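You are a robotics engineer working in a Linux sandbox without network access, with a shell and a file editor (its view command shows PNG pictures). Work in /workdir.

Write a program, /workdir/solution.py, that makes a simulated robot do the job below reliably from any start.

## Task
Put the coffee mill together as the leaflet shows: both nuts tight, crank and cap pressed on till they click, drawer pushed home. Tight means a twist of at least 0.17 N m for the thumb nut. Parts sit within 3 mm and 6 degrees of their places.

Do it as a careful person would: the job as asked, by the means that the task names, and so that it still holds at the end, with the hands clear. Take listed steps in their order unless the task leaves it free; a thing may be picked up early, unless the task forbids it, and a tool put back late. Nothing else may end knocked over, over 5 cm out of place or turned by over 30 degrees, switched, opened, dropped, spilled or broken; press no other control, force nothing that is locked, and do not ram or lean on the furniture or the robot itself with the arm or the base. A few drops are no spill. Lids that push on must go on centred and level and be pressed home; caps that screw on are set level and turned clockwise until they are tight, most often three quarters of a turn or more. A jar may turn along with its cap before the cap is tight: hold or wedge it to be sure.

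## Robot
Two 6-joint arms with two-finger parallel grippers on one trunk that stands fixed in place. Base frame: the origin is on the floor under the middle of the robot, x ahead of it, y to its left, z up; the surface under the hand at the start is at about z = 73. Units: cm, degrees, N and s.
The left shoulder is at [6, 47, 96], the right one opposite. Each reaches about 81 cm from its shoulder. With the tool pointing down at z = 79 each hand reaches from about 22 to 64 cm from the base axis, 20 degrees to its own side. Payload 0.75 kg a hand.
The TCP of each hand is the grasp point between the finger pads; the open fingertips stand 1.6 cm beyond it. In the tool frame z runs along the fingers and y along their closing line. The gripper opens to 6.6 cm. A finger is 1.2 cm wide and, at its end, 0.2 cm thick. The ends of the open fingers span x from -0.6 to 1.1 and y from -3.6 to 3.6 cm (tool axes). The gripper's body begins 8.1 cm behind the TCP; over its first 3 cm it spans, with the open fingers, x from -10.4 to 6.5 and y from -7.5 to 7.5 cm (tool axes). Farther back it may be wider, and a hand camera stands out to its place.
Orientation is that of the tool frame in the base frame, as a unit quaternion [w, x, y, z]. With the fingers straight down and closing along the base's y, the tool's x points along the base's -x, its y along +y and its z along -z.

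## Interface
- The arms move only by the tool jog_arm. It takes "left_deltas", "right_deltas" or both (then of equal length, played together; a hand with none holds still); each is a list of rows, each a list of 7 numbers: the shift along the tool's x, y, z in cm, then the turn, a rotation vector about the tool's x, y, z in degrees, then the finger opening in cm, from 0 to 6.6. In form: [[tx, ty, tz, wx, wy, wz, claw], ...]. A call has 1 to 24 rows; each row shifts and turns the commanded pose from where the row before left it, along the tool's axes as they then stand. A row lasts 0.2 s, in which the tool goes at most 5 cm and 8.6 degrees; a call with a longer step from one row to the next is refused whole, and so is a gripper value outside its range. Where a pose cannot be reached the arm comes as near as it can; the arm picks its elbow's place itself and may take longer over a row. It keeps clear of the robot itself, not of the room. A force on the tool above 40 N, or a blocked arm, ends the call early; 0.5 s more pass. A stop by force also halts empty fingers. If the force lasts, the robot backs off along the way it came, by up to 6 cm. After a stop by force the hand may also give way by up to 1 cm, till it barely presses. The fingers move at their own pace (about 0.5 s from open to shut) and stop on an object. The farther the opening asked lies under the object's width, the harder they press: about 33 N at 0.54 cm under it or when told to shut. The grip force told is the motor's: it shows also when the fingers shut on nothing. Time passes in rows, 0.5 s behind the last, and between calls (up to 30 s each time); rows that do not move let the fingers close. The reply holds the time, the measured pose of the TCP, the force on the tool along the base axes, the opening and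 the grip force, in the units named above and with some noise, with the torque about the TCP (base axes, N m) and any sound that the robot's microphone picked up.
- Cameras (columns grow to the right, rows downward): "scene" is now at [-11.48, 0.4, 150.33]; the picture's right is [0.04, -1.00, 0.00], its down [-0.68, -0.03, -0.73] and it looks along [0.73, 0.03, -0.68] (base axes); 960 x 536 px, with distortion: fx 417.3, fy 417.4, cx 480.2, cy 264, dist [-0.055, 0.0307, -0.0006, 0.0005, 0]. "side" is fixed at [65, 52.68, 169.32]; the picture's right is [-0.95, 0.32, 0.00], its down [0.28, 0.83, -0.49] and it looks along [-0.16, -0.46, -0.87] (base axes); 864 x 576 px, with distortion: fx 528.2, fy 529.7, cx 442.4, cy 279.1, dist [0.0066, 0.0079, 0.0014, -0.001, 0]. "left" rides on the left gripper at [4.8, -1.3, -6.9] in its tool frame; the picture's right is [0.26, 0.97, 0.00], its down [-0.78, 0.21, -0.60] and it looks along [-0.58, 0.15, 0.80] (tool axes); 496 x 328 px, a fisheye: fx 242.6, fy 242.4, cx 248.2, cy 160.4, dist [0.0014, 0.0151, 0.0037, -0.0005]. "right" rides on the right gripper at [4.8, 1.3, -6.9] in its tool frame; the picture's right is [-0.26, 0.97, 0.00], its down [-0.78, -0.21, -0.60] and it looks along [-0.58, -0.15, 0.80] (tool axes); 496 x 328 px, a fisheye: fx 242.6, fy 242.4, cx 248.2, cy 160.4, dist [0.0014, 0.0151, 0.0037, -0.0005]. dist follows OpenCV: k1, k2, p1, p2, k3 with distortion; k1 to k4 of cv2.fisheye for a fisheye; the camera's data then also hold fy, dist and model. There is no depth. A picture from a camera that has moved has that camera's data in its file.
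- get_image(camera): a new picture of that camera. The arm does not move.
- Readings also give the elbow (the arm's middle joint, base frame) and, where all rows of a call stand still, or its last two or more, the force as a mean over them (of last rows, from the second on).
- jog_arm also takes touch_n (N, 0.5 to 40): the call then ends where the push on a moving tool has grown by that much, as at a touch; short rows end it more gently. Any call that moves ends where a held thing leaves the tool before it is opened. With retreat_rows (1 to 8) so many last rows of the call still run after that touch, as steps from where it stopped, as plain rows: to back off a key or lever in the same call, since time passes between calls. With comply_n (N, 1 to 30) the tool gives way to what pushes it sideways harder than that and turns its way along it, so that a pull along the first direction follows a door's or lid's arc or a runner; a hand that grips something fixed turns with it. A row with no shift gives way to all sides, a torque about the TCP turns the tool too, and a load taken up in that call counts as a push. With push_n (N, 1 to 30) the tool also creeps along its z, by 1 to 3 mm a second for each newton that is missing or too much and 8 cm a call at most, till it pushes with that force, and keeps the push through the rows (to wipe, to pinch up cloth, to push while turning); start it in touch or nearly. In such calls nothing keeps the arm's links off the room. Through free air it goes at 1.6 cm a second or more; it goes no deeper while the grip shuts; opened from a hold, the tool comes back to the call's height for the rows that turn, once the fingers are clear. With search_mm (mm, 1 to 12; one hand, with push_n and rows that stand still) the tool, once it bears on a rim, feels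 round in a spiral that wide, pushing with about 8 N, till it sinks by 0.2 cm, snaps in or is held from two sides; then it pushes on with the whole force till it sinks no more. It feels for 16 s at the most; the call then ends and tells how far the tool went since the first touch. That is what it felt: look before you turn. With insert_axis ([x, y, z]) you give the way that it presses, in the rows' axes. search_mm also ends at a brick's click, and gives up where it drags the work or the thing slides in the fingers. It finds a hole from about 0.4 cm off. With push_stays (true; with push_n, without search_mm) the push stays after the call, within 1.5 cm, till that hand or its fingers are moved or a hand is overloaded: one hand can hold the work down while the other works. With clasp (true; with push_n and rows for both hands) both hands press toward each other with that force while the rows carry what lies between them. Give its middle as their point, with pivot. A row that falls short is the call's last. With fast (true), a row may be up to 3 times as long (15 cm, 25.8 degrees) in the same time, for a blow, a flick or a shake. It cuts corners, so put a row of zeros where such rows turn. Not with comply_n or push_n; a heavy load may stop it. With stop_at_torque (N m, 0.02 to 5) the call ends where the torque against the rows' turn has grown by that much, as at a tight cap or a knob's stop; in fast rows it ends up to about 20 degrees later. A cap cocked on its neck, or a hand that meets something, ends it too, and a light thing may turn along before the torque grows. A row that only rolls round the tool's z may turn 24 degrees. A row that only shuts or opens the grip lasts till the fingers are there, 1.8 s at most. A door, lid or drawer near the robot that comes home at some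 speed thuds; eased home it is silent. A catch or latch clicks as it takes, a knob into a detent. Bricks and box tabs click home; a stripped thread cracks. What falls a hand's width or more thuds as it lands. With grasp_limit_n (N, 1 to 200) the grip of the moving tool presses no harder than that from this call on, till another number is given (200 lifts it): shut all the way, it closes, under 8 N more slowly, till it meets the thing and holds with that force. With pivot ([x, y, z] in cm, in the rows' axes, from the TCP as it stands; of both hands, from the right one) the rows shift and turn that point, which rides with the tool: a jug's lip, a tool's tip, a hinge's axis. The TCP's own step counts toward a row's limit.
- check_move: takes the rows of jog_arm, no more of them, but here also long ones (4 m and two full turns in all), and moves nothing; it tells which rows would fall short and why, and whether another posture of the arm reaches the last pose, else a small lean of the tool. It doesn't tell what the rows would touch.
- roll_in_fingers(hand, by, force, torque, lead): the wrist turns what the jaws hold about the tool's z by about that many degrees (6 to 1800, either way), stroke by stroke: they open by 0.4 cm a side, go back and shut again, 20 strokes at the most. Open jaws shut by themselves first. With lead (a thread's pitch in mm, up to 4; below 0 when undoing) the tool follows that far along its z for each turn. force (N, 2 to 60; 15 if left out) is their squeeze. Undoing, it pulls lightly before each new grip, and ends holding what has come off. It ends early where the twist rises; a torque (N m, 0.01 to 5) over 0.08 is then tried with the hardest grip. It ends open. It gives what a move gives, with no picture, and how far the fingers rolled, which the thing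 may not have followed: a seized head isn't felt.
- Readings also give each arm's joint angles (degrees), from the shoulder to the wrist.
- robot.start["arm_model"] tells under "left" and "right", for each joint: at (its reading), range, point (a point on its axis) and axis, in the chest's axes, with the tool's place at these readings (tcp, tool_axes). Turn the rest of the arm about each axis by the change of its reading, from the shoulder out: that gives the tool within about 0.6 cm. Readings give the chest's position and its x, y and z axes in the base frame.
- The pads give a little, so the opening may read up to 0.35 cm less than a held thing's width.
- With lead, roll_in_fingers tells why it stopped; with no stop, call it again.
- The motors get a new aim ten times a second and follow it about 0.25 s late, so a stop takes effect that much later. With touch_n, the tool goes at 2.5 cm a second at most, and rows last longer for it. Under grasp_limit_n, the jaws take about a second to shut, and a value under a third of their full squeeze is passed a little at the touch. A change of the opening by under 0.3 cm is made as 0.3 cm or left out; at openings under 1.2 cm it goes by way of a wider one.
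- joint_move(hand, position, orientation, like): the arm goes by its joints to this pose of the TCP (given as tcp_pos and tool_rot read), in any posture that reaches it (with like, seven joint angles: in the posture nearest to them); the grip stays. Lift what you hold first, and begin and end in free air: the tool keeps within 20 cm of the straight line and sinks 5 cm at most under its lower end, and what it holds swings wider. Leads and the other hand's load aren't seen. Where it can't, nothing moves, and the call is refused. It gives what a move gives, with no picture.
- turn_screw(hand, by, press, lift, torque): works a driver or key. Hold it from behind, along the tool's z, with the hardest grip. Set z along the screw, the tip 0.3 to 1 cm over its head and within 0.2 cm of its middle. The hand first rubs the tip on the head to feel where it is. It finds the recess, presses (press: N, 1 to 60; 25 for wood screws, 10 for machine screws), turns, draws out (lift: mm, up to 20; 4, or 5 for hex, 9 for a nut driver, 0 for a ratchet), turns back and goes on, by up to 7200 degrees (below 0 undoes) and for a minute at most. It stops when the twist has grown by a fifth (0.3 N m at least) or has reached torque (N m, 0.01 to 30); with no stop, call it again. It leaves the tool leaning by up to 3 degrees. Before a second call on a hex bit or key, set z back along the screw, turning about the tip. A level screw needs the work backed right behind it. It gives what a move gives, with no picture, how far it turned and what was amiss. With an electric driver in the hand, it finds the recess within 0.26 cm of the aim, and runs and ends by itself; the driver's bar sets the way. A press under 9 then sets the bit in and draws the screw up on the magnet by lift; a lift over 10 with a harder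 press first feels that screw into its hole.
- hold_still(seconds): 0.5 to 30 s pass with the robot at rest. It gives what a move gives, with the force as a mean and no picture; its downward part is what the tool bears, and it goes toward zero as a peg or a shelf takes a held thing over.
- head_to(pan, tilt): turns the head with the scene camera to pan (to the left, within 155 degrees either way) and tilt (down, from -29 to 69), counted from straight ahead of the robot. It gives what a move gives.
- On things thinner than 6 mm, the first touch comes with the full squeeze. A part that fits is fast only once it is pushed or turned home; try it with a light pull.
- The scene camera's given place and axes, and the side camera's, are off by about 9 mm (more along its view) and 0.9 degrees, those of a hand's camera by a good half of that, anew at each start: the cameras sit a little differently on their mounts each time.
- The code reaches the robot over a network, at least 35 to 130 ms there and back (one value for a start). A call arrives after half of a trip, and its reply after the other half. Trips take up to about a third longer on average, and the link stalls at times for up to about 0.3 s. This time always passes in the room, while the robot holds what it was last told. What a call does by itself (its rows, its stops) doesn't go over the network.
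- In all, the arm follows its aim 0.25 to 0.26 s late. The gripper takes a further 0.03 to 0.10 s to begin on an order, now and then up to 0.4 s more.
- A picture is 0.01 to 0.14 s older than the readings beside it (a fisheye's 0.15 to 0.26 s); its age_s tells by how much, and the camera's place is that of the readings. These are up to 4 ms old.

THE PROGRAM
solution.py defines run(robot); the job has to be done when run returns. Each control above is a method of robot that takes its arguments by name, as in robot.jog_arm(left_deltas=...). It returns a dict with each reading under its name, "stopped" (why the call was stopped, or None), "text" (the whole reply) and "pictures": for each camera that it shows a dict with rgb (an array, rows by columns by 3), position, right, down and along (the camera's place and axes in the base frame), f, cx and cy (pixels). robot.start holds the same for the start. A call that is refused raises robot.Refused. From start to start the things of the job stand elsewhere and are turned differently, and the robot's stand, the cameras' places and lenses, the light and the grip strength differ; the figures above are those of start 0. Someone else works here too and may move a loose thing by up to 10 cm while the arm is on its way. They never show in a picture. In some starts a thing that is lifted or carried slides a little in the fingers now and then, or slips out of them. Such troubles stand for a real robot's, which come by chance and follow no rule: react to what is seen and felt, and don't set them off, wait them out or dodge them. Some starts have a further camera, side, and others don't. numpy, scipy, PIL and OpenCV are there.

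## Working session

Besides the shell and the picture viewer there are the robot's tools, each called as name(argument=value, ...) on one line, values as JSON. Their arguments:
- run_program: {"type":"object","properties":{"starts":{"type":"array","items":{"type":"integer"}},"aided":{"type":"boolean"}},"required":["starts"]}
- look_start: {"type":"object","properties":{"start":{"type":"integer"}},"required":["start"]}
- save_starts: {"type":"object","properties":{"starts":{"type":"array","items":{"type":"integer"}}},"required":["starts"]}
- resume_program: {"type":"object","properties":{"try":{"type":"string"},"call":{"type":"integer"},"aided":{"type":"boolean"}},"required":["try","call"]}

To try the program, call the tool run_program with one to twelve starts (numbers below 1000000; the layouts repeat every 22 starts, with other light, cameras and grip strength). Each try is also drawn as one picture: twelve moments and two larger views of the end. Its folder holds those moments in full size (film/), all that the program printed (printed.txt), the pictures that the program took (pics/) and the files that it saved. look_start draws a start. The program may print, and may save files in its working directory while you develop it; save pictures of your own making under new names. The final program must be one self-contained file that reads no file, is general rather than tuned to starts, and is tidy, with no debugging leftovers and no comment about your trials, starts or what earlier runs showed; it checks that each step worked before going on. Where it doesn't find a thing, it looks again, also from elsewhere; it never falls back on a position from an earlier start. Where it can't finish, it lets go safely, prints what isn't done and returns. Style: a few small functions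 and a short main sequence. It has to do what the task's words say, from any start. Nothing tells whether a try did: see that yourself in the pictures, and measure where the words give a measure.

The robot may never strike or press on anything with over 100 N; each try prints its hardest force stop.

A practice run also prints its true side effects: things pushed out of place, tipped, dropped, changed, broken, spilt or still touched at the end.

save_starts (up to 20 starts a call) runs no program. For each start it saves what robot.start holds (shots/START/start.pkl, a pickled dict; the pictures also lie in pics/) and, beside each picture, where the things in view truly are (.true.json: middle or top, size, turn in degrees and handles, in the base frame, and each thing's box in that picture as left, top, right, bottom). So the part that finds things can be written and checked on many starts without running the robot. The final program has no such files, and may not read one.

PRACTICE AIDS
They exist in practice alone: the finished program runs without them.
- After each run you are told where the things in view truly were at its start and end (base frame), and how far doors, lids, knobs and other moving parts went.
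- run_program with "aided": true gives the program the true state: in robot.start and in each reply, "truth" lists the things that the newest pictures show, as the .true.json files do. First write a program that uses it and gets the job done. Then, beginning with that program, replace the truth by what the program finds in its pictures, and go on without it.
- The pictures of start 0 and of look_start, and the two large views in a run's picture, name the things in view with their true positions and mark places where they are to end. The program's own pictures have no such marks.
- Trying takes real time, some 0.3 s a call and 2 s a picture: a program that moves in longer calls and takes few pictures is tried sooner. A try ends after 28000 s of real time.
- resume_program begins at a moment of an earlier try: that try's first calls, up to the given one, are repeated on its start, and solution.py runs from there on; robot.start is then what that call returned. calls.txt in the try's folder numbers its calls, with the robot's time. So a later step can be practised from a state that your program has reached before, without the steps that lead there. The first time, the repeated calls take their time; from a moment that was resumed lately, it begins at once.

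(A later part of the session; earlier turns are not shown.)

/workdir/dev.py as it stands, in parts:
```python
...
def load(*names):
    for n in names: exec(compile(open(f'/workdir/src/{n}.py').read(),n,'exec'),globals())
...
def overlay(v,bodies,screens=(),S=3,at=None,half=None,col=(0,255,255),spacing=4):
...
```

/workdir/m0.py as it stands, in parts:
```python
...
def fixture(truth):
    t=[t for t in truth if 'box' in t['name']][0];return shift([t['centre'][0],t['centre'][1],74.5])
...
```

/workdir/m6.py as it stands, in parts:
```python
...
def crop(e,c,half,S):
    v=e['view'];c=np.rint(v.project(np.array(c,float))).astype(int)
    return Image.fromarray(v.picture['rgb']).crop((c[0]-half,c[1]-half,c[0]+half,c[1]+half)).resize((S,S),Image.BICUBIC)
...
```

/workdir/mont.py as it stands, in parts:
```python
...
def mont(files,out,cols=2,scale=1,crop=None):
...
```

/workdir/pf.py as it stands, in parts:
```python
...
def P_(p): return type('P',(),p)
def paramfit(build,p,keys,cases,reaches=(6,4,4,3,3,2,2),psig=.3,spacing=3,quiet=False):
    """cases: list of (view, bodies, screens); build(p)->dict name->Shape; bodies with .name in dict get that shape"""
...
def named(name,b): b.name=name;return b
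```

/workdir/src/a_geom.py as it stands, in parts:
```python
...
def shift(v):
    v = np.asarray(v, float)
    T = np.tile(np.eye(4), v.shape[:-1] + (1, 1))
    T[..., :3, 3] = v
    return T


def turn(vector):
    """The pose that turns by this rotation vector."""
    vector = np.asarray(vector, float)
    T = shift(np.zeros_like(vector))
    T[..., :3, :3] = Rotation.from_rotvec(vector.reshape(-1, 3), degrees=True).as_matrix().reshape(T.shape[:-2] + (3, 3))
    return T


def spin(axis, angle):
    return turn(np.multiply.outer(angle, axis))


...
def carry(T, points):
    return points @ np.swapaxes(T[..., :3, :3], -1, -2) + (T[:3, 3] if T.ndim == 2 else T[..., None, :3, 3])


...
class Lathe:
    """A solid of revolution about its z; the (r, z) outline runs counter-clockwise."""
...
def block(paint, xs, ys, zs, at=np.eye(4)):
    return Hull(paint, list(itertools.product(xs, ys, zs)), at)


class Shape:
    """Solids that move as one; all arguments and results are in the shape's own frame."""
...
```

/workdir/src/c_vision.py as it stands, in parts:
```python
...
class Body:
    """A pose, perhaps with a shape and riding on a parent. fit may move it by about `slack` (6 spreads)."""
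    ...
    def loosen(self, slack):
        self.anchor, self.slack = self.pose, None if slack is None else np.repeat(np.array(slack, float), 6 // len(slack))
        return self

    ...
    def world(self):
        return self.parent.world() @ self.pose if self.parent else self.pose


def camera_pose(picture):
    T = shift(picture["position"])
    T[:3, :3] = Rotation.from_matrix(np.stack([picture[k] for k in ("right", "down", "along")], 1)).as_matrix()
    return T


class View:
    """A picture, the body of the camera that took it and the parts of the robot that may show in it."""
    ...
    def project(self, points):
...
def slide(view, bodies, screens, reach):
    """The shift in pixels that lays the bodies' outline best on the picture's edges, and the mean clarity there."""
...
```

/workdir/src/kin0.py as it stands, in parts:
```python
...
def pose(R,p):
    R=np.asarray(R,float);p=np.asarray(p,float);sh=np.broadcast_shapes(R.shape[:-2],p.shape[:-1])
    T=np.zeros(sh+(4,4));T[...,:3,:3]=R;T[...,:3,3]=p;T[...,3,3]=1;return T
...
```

View /workdir/v/p_spindle.png

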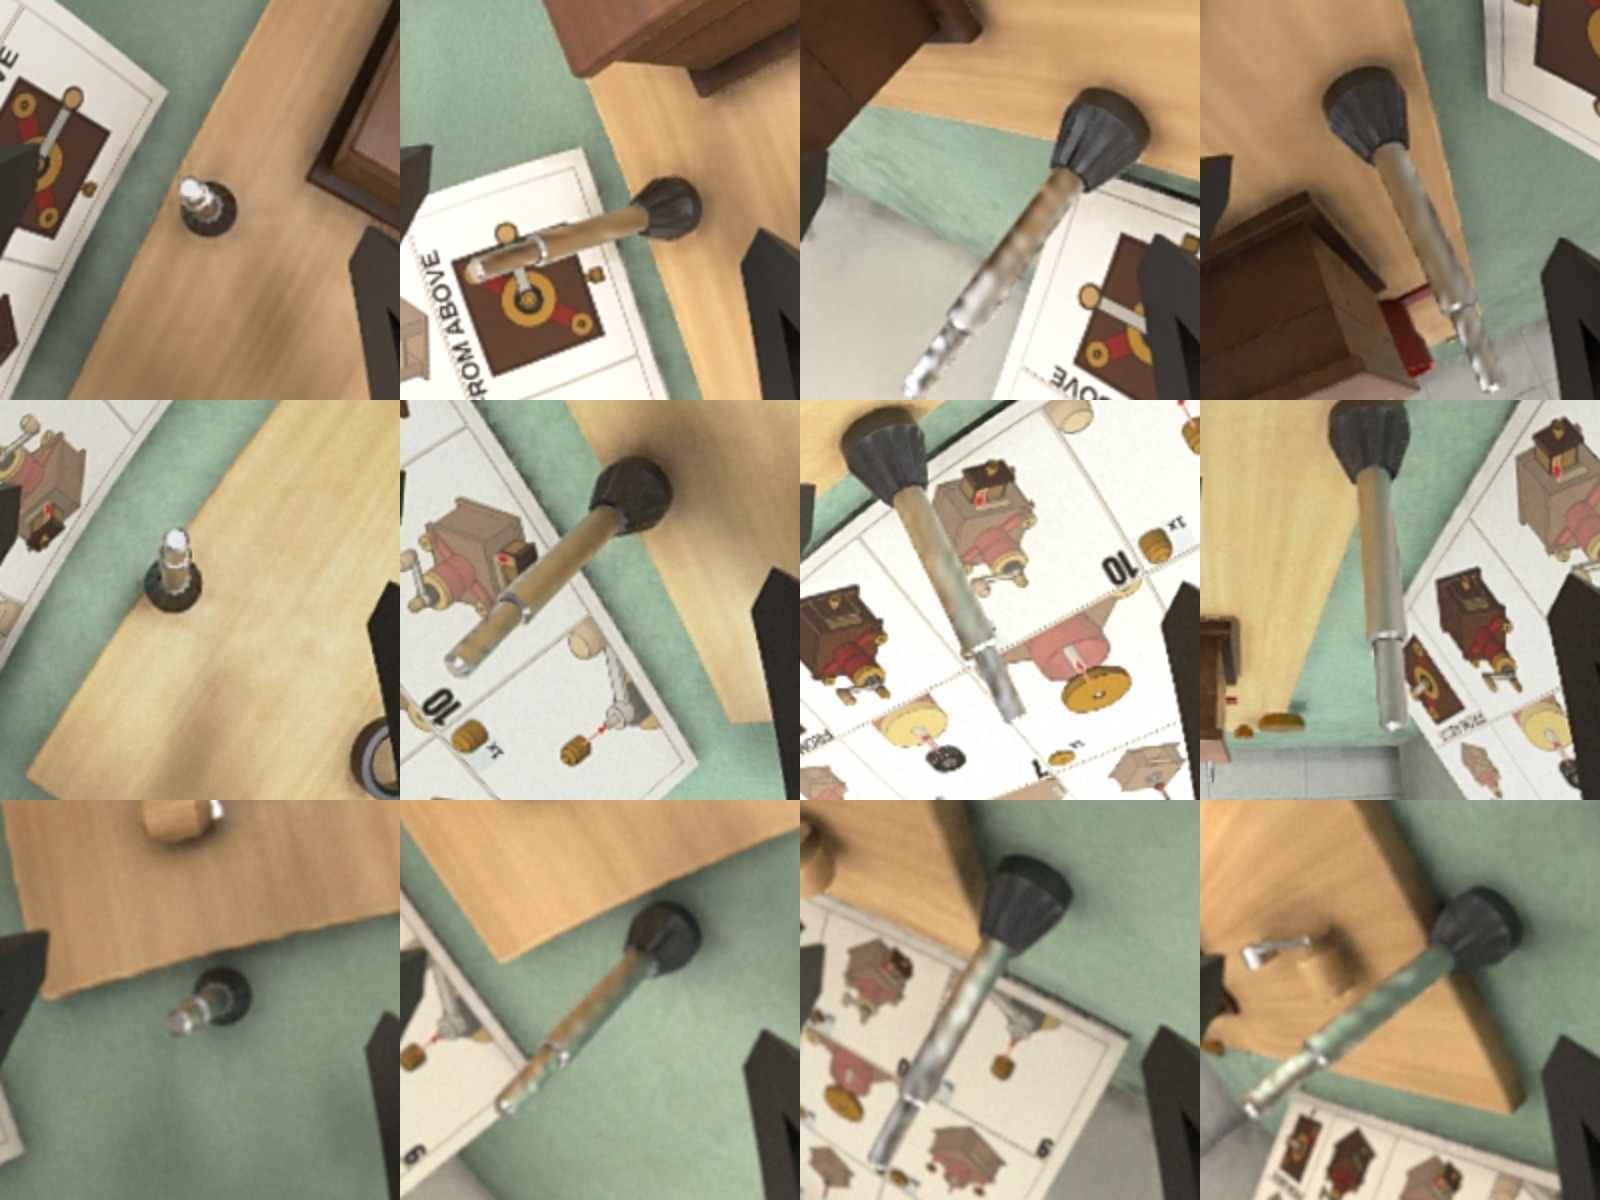

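View /workdir/v/p_hopper.png

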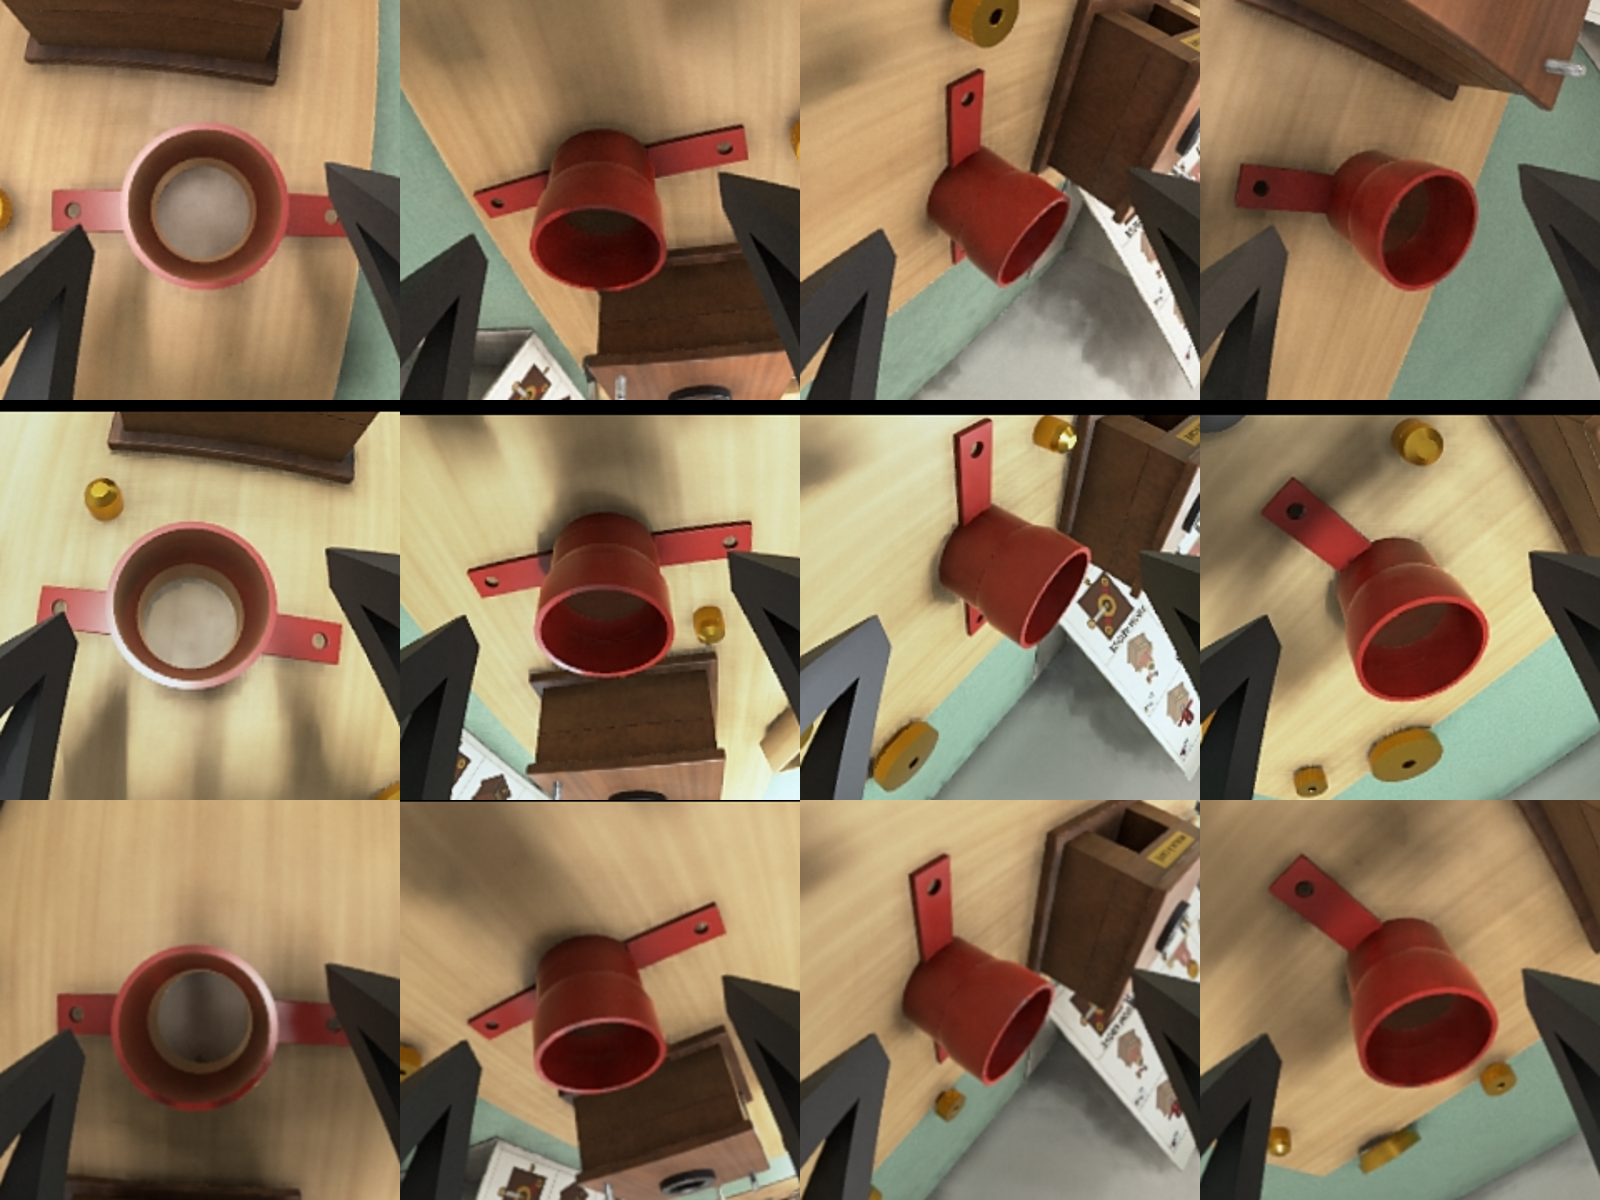

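View /workdir/v/p_crank.png

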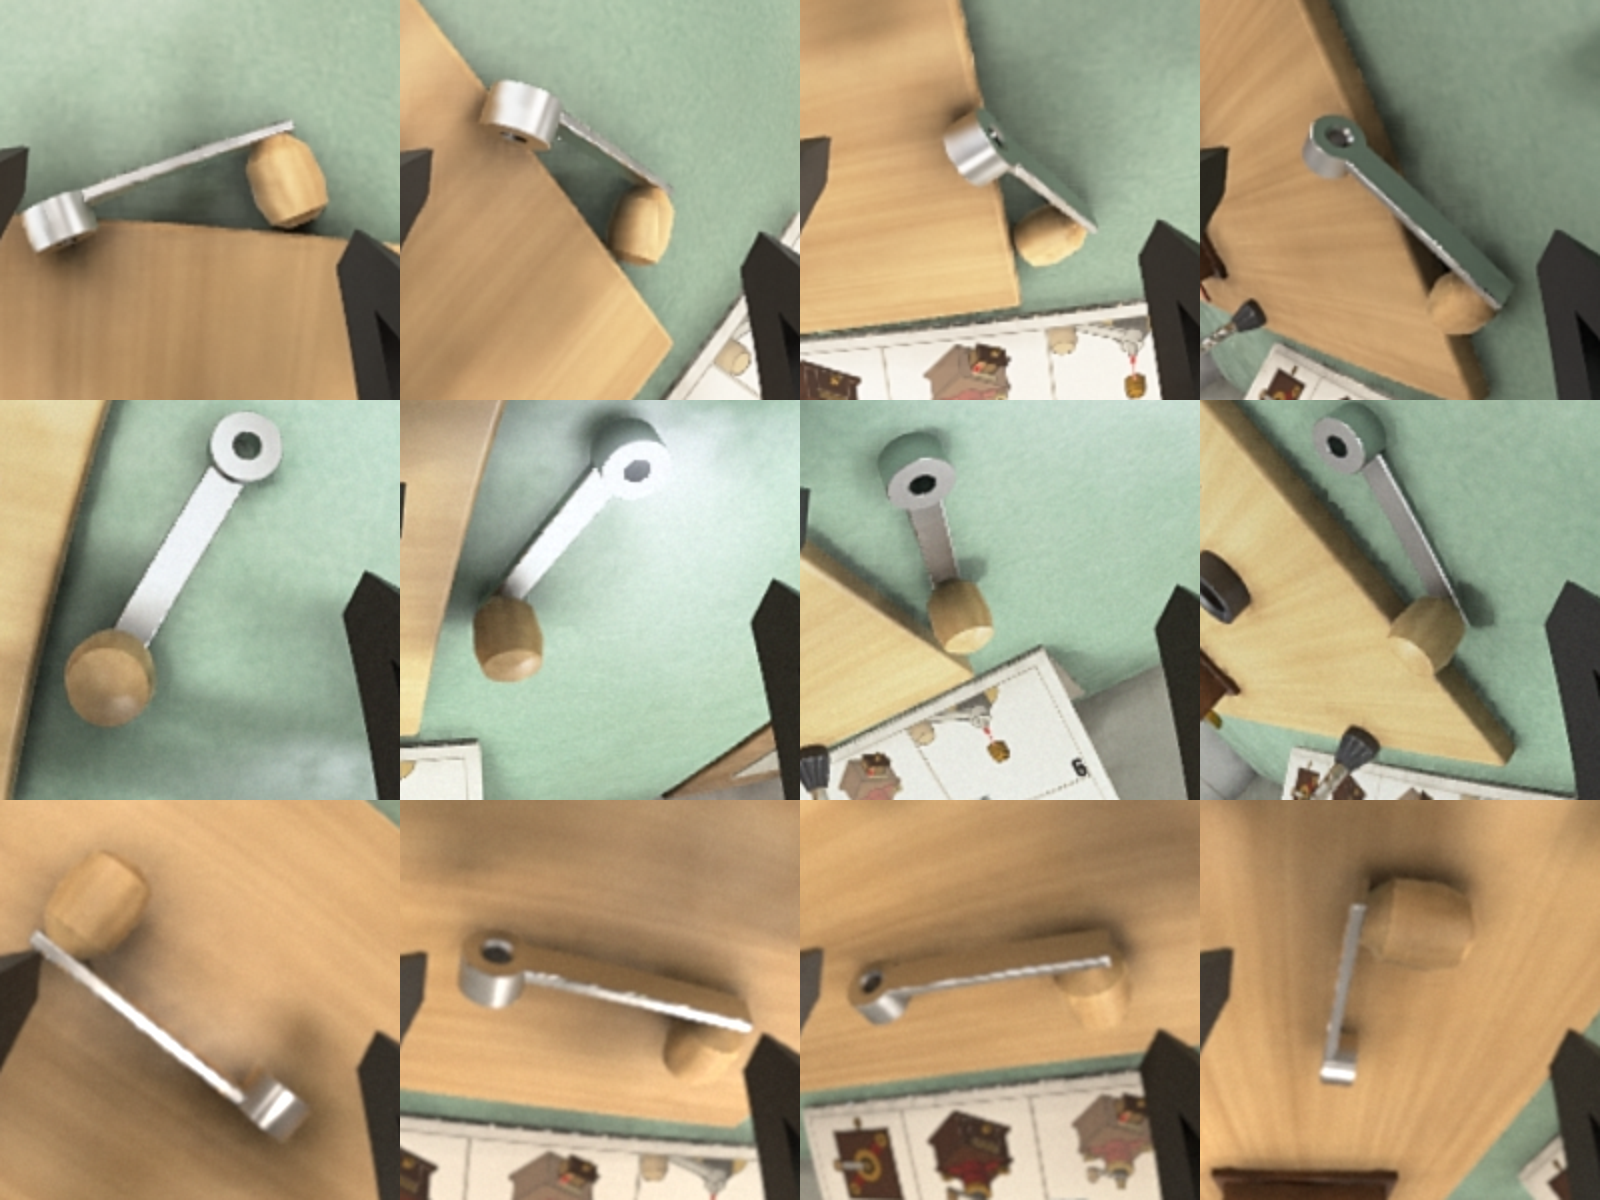

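View /workdir/v/p_drawer.png

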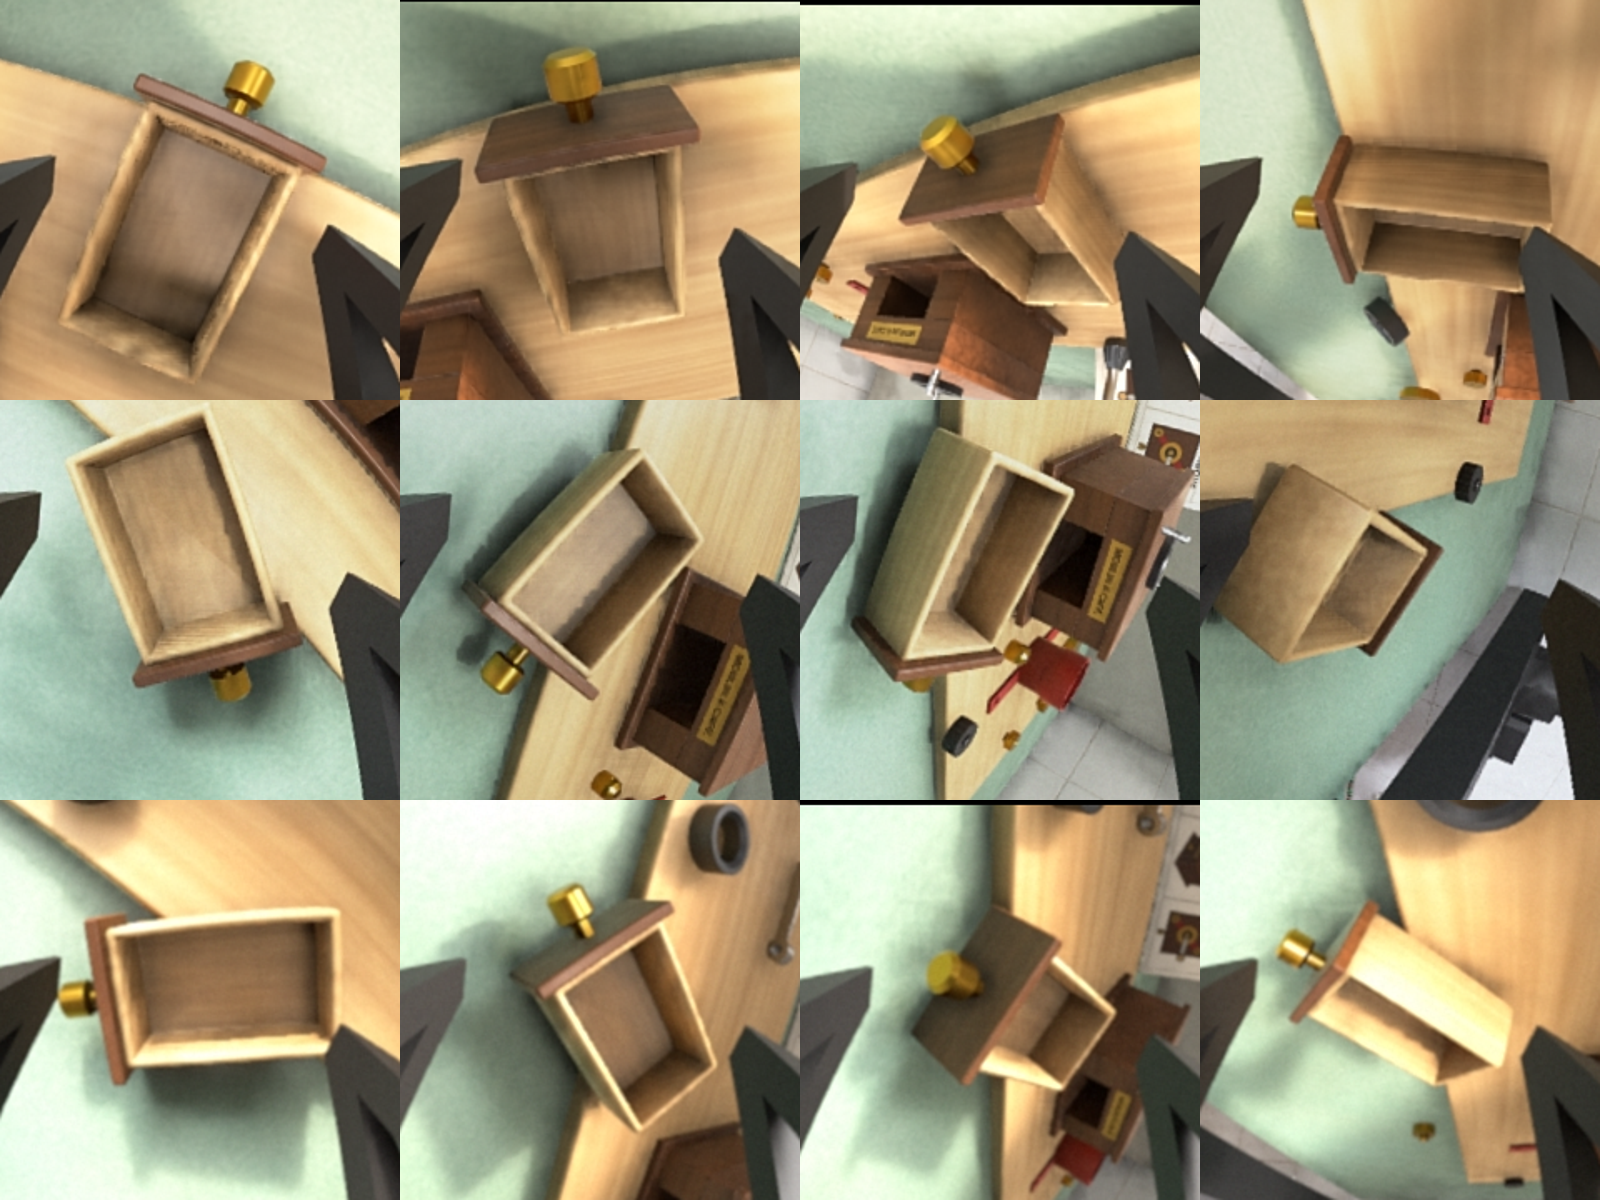

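```bash
cd /workdir; cat > m7.py <<'EOF'
from common import *
import itertools
def loadrun5(run):
    D=pickle.load(open(f'runs/{run}/log.pkl','rb'))
    for e in D['log']:
        if e['camera'] in('left','right'):
            e['view']=View(e['pic'],Body(None,camera_pose(e['pic']),(1.,3)))
    D['F']=m0.fixture(D['truth']);return D
def L(paint,o,at=np.eye(4)):return Lathe(paint,o,at)
def spindle(p):
    g=P_(p);return Shape(L('iron',[(0,0),(1.3,0),(1.3,g.b1),(g.br,g.b2),(0,g.b2)]),L('steel',[(0,g.b2),(g.r1,g.b2),(g.r1,g.h1),(g.r2,g.h1),(g.r2,10-g.c),(g.r2-g.c,10),(0,10)]))
def ring(p):
    g=P_(p);return Shape(L('iron',[(g.ri,0),(g.ro,0),(g.ro,g.h),(g.ri+g.c,g.h),(g.ri,g.h-g.c)]))
def hopper(p):
    g=P_(p);tabs=[block('red',(s*g.r0,s*7.3),(-g.w,g.w),(0,g.t)) for s in(1,-1)]
    holes=[L('red',[(g.hr,0),(g.hr+.02,0),(g.hr+.02,g.t+.005),(g.hr,g.t+.005)],shift([s*g.hx,0,0])) for s in(1,-1)]
    return Shape(L('red',[(g.i0,0),(g.r0,0),(g.r0,g.z1),(g.r1,g.z2),(g.r2,5.4),(g.i2,5.4),(g.i1,g.z2),(g.i0,g.z1)]),*tabs,*holes)
def lid(p):
    g=P_(p);return Shape(L('brass',[(g.ri,0),(g.sp,0),(g.sp,g.z0),(g.ro,g.z0),(g.ro,g.z1),(g.rt,g.h),(g.ri,g.h)]))
def collar(p):
    g=P_(p);return Shape(L('iron',[(g.ri+g.c,0),(g.ro,0),(g.ro,g.h),(g.ri+g.c,g.h),(g.ri,g.h-g.c),(g.ri,g.c)]))
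def nut(p):
    g=P_(p);return Shape(L('brass',[(g.ri,0),(g.rb,0),(g.rb,g.z0),(g.ro,g.z0),(g.ro,g.h),(g.ri,g.h)]))
def cap(p):
    g=P_(p);return Shape(L('brass',[(g.ri,0),(g.ro,0),(g.ro,g.z1),(g.rt,g.h),(0,g.h),(0,1),(g.ri,1)]))
def crank(p):
    g=P_(p);return Shape(L('steel',[(g.ri,0),(g.ro,0),(g.ro,g.h),(g.ri,g.h)]),block('steel',(.7,g.e),(-g.w,g.w),(g.z0,g.z1)),
        L('wood',[(0,g.z1),(g.k0,g.z1),(g.kr,g.ka),(g.kr,g.kb),(g.k1,3.3),(0,3.3)],shift([g.kx,0,0])))
def drawer(p):
    g=P_(p);K=shift([0,0,g.kz])@spin(X,90)
    return Shape(block('walnut',(-3.3,3.3),(-g.pt,0),(g.p0,3.9)),*[block('wood',(s*g.w,s*(g.w-g.t)),(0,g.l),(g.z0,g.h)) for s in(1,-1)],
        block('wood',(-g.w,g.w),(g.l-g.t,g.l),(g.z0,g.h)),block('wood',(-g.w,g.w),(0,g.t),(g.z0,g.h)),block('wood',(-g.w,g.w),(0,g.l),(g.z0,g.fl)),
        L('brass',[(0,g.pt),(g.sr,g.pt),(g.sr,g.k0),(g.kr,g.k0),(g.kr,11.3-g.l-.15),(g.kr-.15,11.3-g.l),(0,11.3-g.l)],K))
M={'burr spindle':(spindle,dict(b1=.7,br=.65,b2=2.5,r1=.5,h1=7.7,r2=.35,c=.1),[]),
 'burr ring':(ring,dict(ri=1.4,ro=2.05,h=1.6,c=.15),['ro']),
 'bean hopper':(hopper,dict(r0=2.4,w=.9,t=.3,hr=.37,hx=6.28,i0=2.15,z1=2.,r1=2.7,z2=2.8,r2=2.85,i2=2.55,i1=2.45),['hx']),
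 'hopper lid':(lid,dict(ri=.55,sp=2.45,z0=.5,ro=2.8,z1=1.3,rt=1.,h=1.7),['ro']),
 'setting collar':(collar,dict(ri=.55,c=.1,ro=1.55,h=1.2),['ro']),
 'thumb nut':(nut,dict(ri=.31,rb=.6,z0=.4,ro=1.2,h=1.6),['ro']),
 'spindle cap':(cap,dict(ri=.37,ro=.9,z1=1.1,rt=.5,h=1.8),['ro']),
 'mill crank':(crank,dict(ri=.4,ro=1.,h=1.2,e=7.8,w=.6,z0=.01,z1=.35,k0=.7,kr=1.2,ka=1.2,kb=2.4,k1=.8,kx=7.2),[]),
 'grounds drawer':(drawer,dict(kz=1.9,pt=.5,p0=0.,w=2.75,t=.3,l=8.6,z0=0,h=3.4,fl=.3,sr=.35,k0=1.3,kr=.8),[])}
def settle(v,b,T0s,screens=(),reach=26):
    out=[];C0=v.camera.anchor
    for T in T0s:
      b.pose=T
      for r in(-5,0,5):
       for dz in(-.8,0,.8):
        v.camera.pose=C0@spin(Z,r)@shift(Z*dz);d,s=slide(v,[b],screens,reach)
        out.append((s,v.camera.pose@turn(np.degrees([d[1],-d[0],0])/v.f),T))
    res=[]
    for s,C,T in sorted(out,key=lambda o:-o[0])[:4]:
        v.camera.pose=C;b.pose=T;fit([v],[b],screens,reaches=(6,4,4,3,2,2));res.append((b.support,v.camera.pose,T))
    s,v.camera.pose,b.pose=max(res,key=lambda o:o[0]);return s
if __name__=='__main__':
  Ds=[loadrun5(r) for r in('005_start0','005_start2','005_start7')]
  for name in sys.argv[1:]:
    name=[n for n in M if name in n.split()[-1]][0]
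    mk,p,fixed=M[name];cases=[];S=mk(p)
    for D in Ds:
        es=[e for e in D['log'] if e['tag']==name];ts=[t for t in D['truth'] if t['name']==name]
        for i,e in enumerate(es):
            t=ts[i//4];mid=(S.corners.min(0)+S.corners.max(0))/2
            if t['tilt'] in(0,180):Ts=[shift(t['centre'])@spin(Z,t['yaw']+a)@spin(X,t['tilt'])@shift(-mid) for a in((0,180) if 'drawer' in name else (0,))]
            elif 'crank' in name:Ts=[shift(t['centre'])@spin(Z,t['yaw'])@spin(Y,a)@spin(X,s*t['tilt'])@shift(-mid) for s in(1,-1) for a in(-12,0,12)]
            else:Ts=[shift(t['centre'])@spin(Z,a)@spin(X,t['tilt'])@spin(Z,-a+t['yaw'])@shift(-mid) for a in range(0,360,45)]
            b=named('p',Body(S,Ts[0]));s=settle(e['view'],b,Ts)
            if t['tilt'] not in(0,180):b.loosen((.05,10));fit([e['view']],[b])
            cases.append((e['view'],[b],[]))
    print(name,np.array([c[1][0].support for c in cases]))
    good=[c for c in cases if c[1][0].support>.3]
    for r in range(3):paramfit(lambda p:{'p':mk(p)},p,[k for k in p if k not in fixed],good,reaches=(4,3,3,2,2),quiet=r<2)
    half=int(S.radius*19+8)
    mont([Image.fromarray(overlay(*c,S=6 if half<60 else 3,at=carry(c[1][0].world(),S.middle),half=half)).resize((330,330)) for c in cases[:12]],f'v/f_{name.split()[1]}.png',4)
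EOF
python3 m7.py spindle ring hopper lid collar nut cap crank drawer
```

```text
burr spindle [0.58 0.56 0.47 0.55 0.64 0.69 0.37 0.28 0.53 0.66 0.68 0.45]
b1=0.78 br=0.70 b2=2.54 r1=0.50 h1=7.80 r2=0.35 c=-0.01 | inliers 0.79
burr ring [0.53 0.56 0.51 0.64 0.52 0.42 0.25 0.5  0.54 0.49 0.52 0.5 ]
ri=1.37 h=1.49 c=0.28 | inliers 0.83
bean hopper [0.58 0.68 0.67 0.5  0.51 0.73 0.64 0.42 0.54 0.62 0.65 0.57]
r0=2.56 w=0.97 t=0.31 hr=0.33 i0=2.20 z1=1.98? r1=2.80 z2=3.26? r2=2.90 i2=2.61 i1=2.45? | inliers 0.83
hopper lid [0.76 0.76 0.74 0.7  0.76 0.4  0.76 0.76 0.8  0.51 0.39 0.53]
ri=0.50 sp=2.27 z0=0.61 z1=1.49 rt=0.77? h=1.73 | inliers 0.89
setting collar [0.66 0.64 0.67 0.66 0.73 0.7  0.77 0.69 0.81 0.71 0.63 0.66]
ri=0.46 c=0.03 h=1.11 | inliers 0.86
thumb nut [0.81 0.73 0.74 0.77 0.87 0.72 0.72 0.73 0.85 0.84 0.75 0.73 0.8  0.31 0.79 0.77 0.41 0.69 0.76 0.78 0.69 0.33 0.72 0.76]
ri=0.28 rb=0.59 z0=0.42 h=1.49 | inliers 0.88
spindle cap [0.81 0.64 0.66 0.34 0.83 0.27 0.4  0.62 0.77 0.42 0.74 0.65]
ri=0.35? z1=1.55 rt=0.34? h=1.94 | inliers 0.85
mill crank [0.74 0.51 0.52 0.63 0.49 0.52 0.23 0.26 0.63 0.51 0.44 0.61]
ri=0.40 ro=1.02 h=1.27 e=8.24? w=0.59 z0=0.03 z1=0.41 k0=0.70 kr=1.23 ka=1.40? kb=2.44? k1=1.01 kx=7.45? | inliers 0.81
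grounds drawer [0.31 0.54 0.38 0.52 0.59 0.61 0.54 0.57 0.5  0.6  0.56 0.49]
kz=2.06 pt=0.52 p0=0.02 w=2.80 t=0.34 l=8.57 z0=0.05 h=3.41 fl=0.04 sr=0.36 k0=1.50 kr=0.77 | inliers 0.75
```

```bash
cd /workdir; python3 -c "
from PIL import Image
ims=[Image.open(f'v/f_{n}.png') for n in ('ring','lid','collar','nut','cap')]
M=Image.new('RGB',(1320,1650))
for i,(im,r) in enumerate(zip(ims,(1,1,1,1,1))): M.paste(im.crop((0,330*r,1320,330*r+330)),(0,330*i))
M.save('v/a.png')
ims=[Image.open(f'v/f_{n}.png') for n in ('spindle','hopper','crank','crank','drawer')]
for i,(im,r) in enumerate(zip(ims,(2,1,1,0,2))): M.paste(im.crop((0,330*r,1320,330*r+330)),(0,330*i))
M.save('v/b.png')
"
```

```text
(no output)
```

View /workdir/v/a.png

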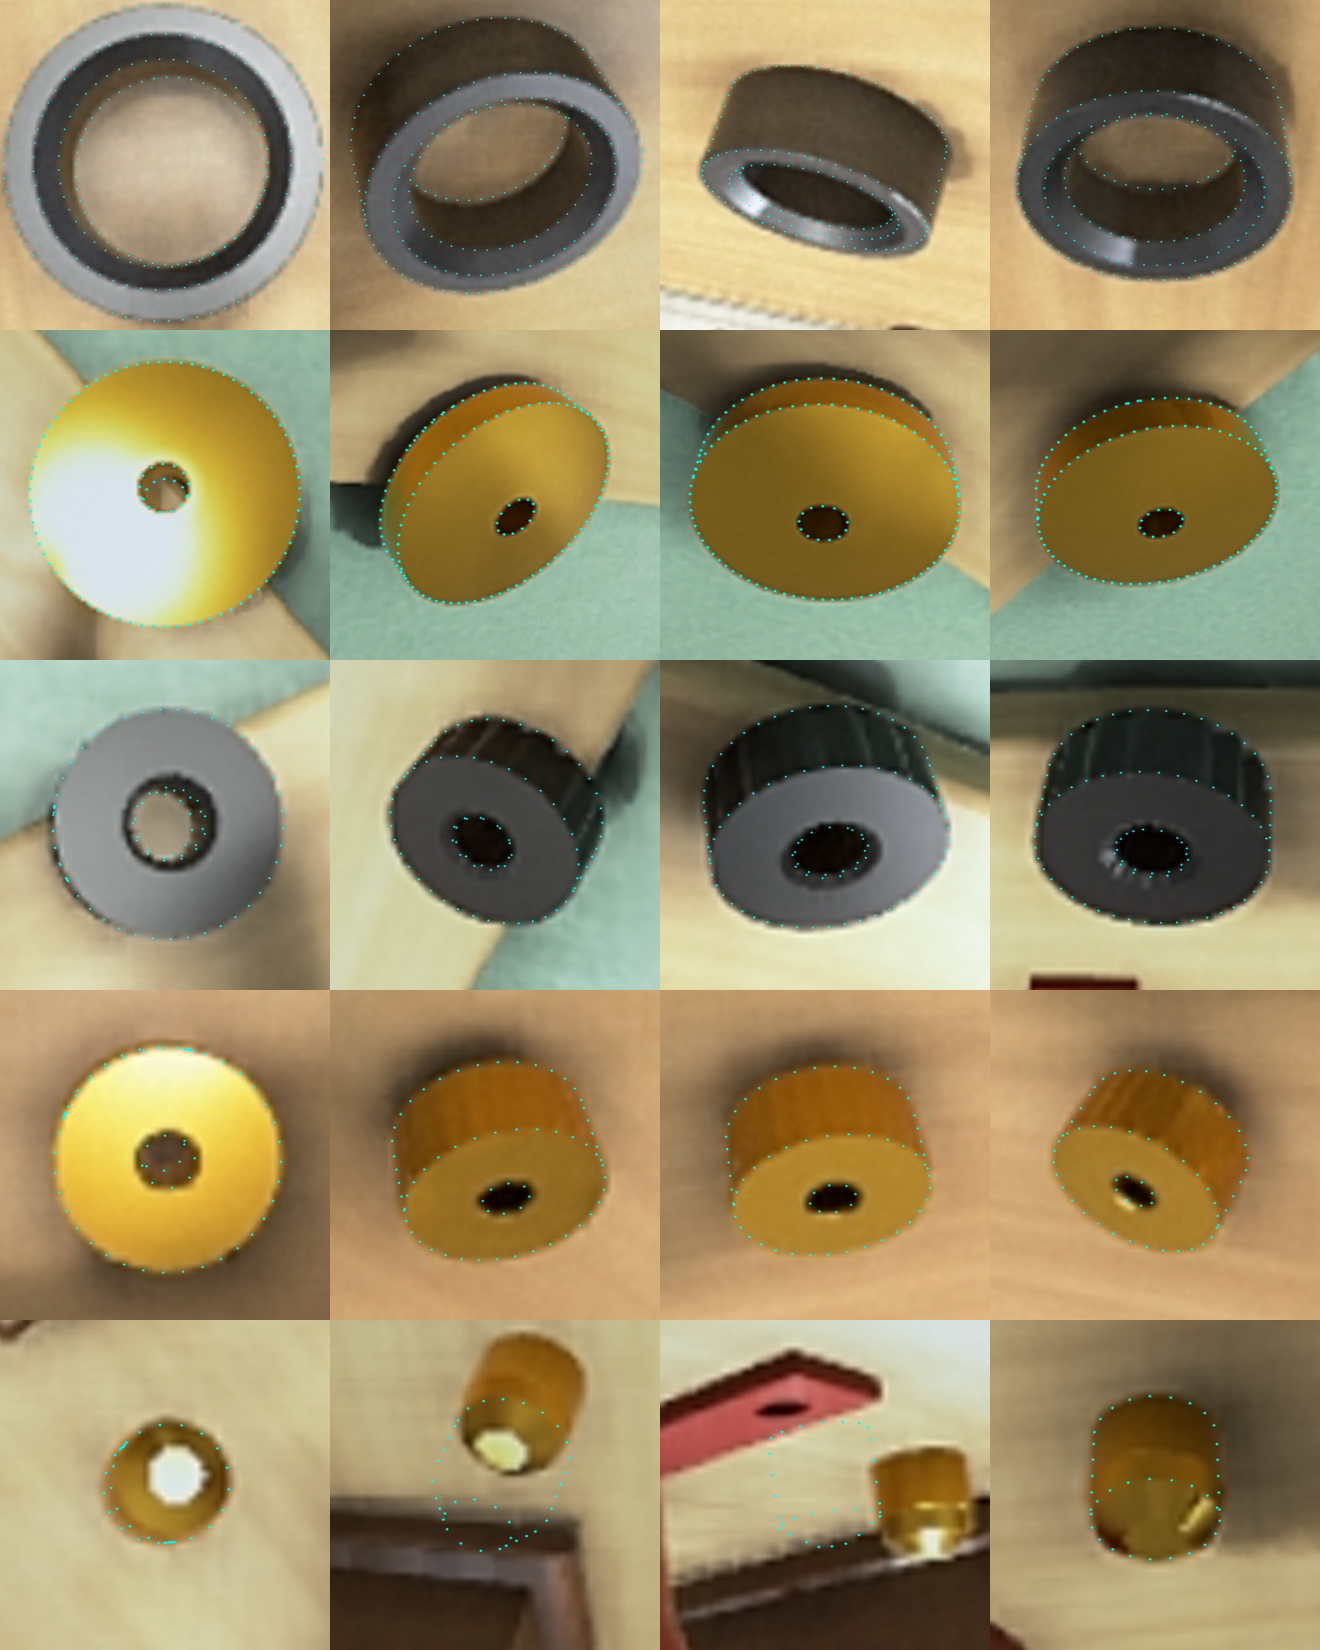

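View /workdir/v/b.png

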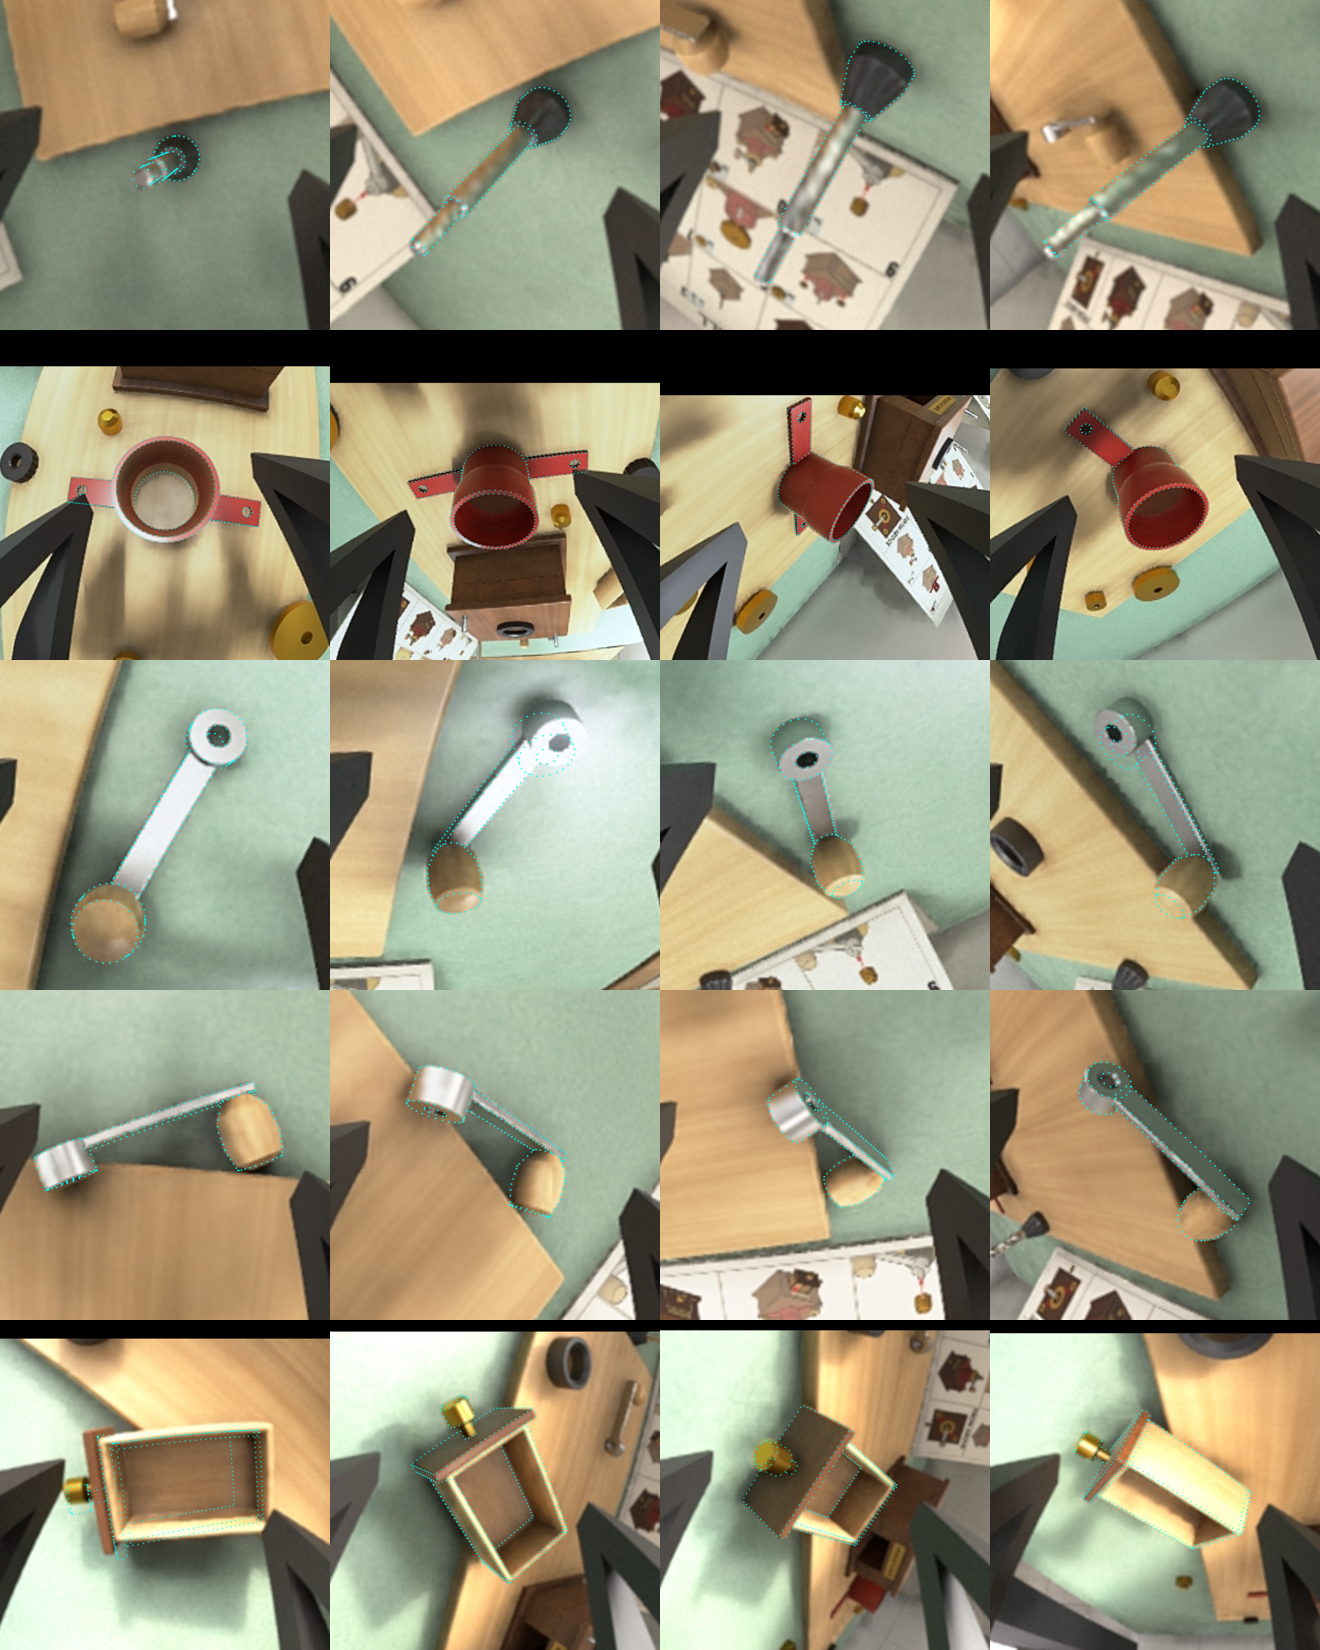

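```bash
cd /workdir; cat > m8.py <<'EOF'
from m7 import *
Ds=[loadrun5(r) for r in('005_start0','005_start2','005_start7')]
ims=[]
for D in Ds:
    t=[t for t in D['truth'] if t['name']=='spindle cap'][0]
    for e in D['log']:
        if e['tag']=='spindle cap':
            v=e['view'];c=v.project(np.array(t['centre']));im=v.picture['rgb'].astype(float)
            y=np.log((im[...,0]+im[...,1])/2+10)-np.log(im[...,2]+10);y=cv2.GaussianBlur(y,(0,0),5)
            yy,xx=np.mgrid[:y.shape[0],:y.shape[1]];y[np.hypot(xx-c[0],yy-c[1])>35]=0;cy,cx=np.unravel_index(y.argmax(),y.shape)
            ims.append(Image.fromarray(v.picture['rgb']).crop((cx-22,cy-22,cx+22,cy+22)).resize((264,264),Image.BICUBIC))
mont(ims,'v/a.png',6)
D=pickle.load(open('runs/006_start0/log.pkl','rb'))
es=[e for e in D['log'] if e['tag']=='other'];print(len(es))
mont([e['pic']['rgb'] for e in es[::3]],'v/b.png',3)
EOF
python3 m8.py
```

```text
18
```

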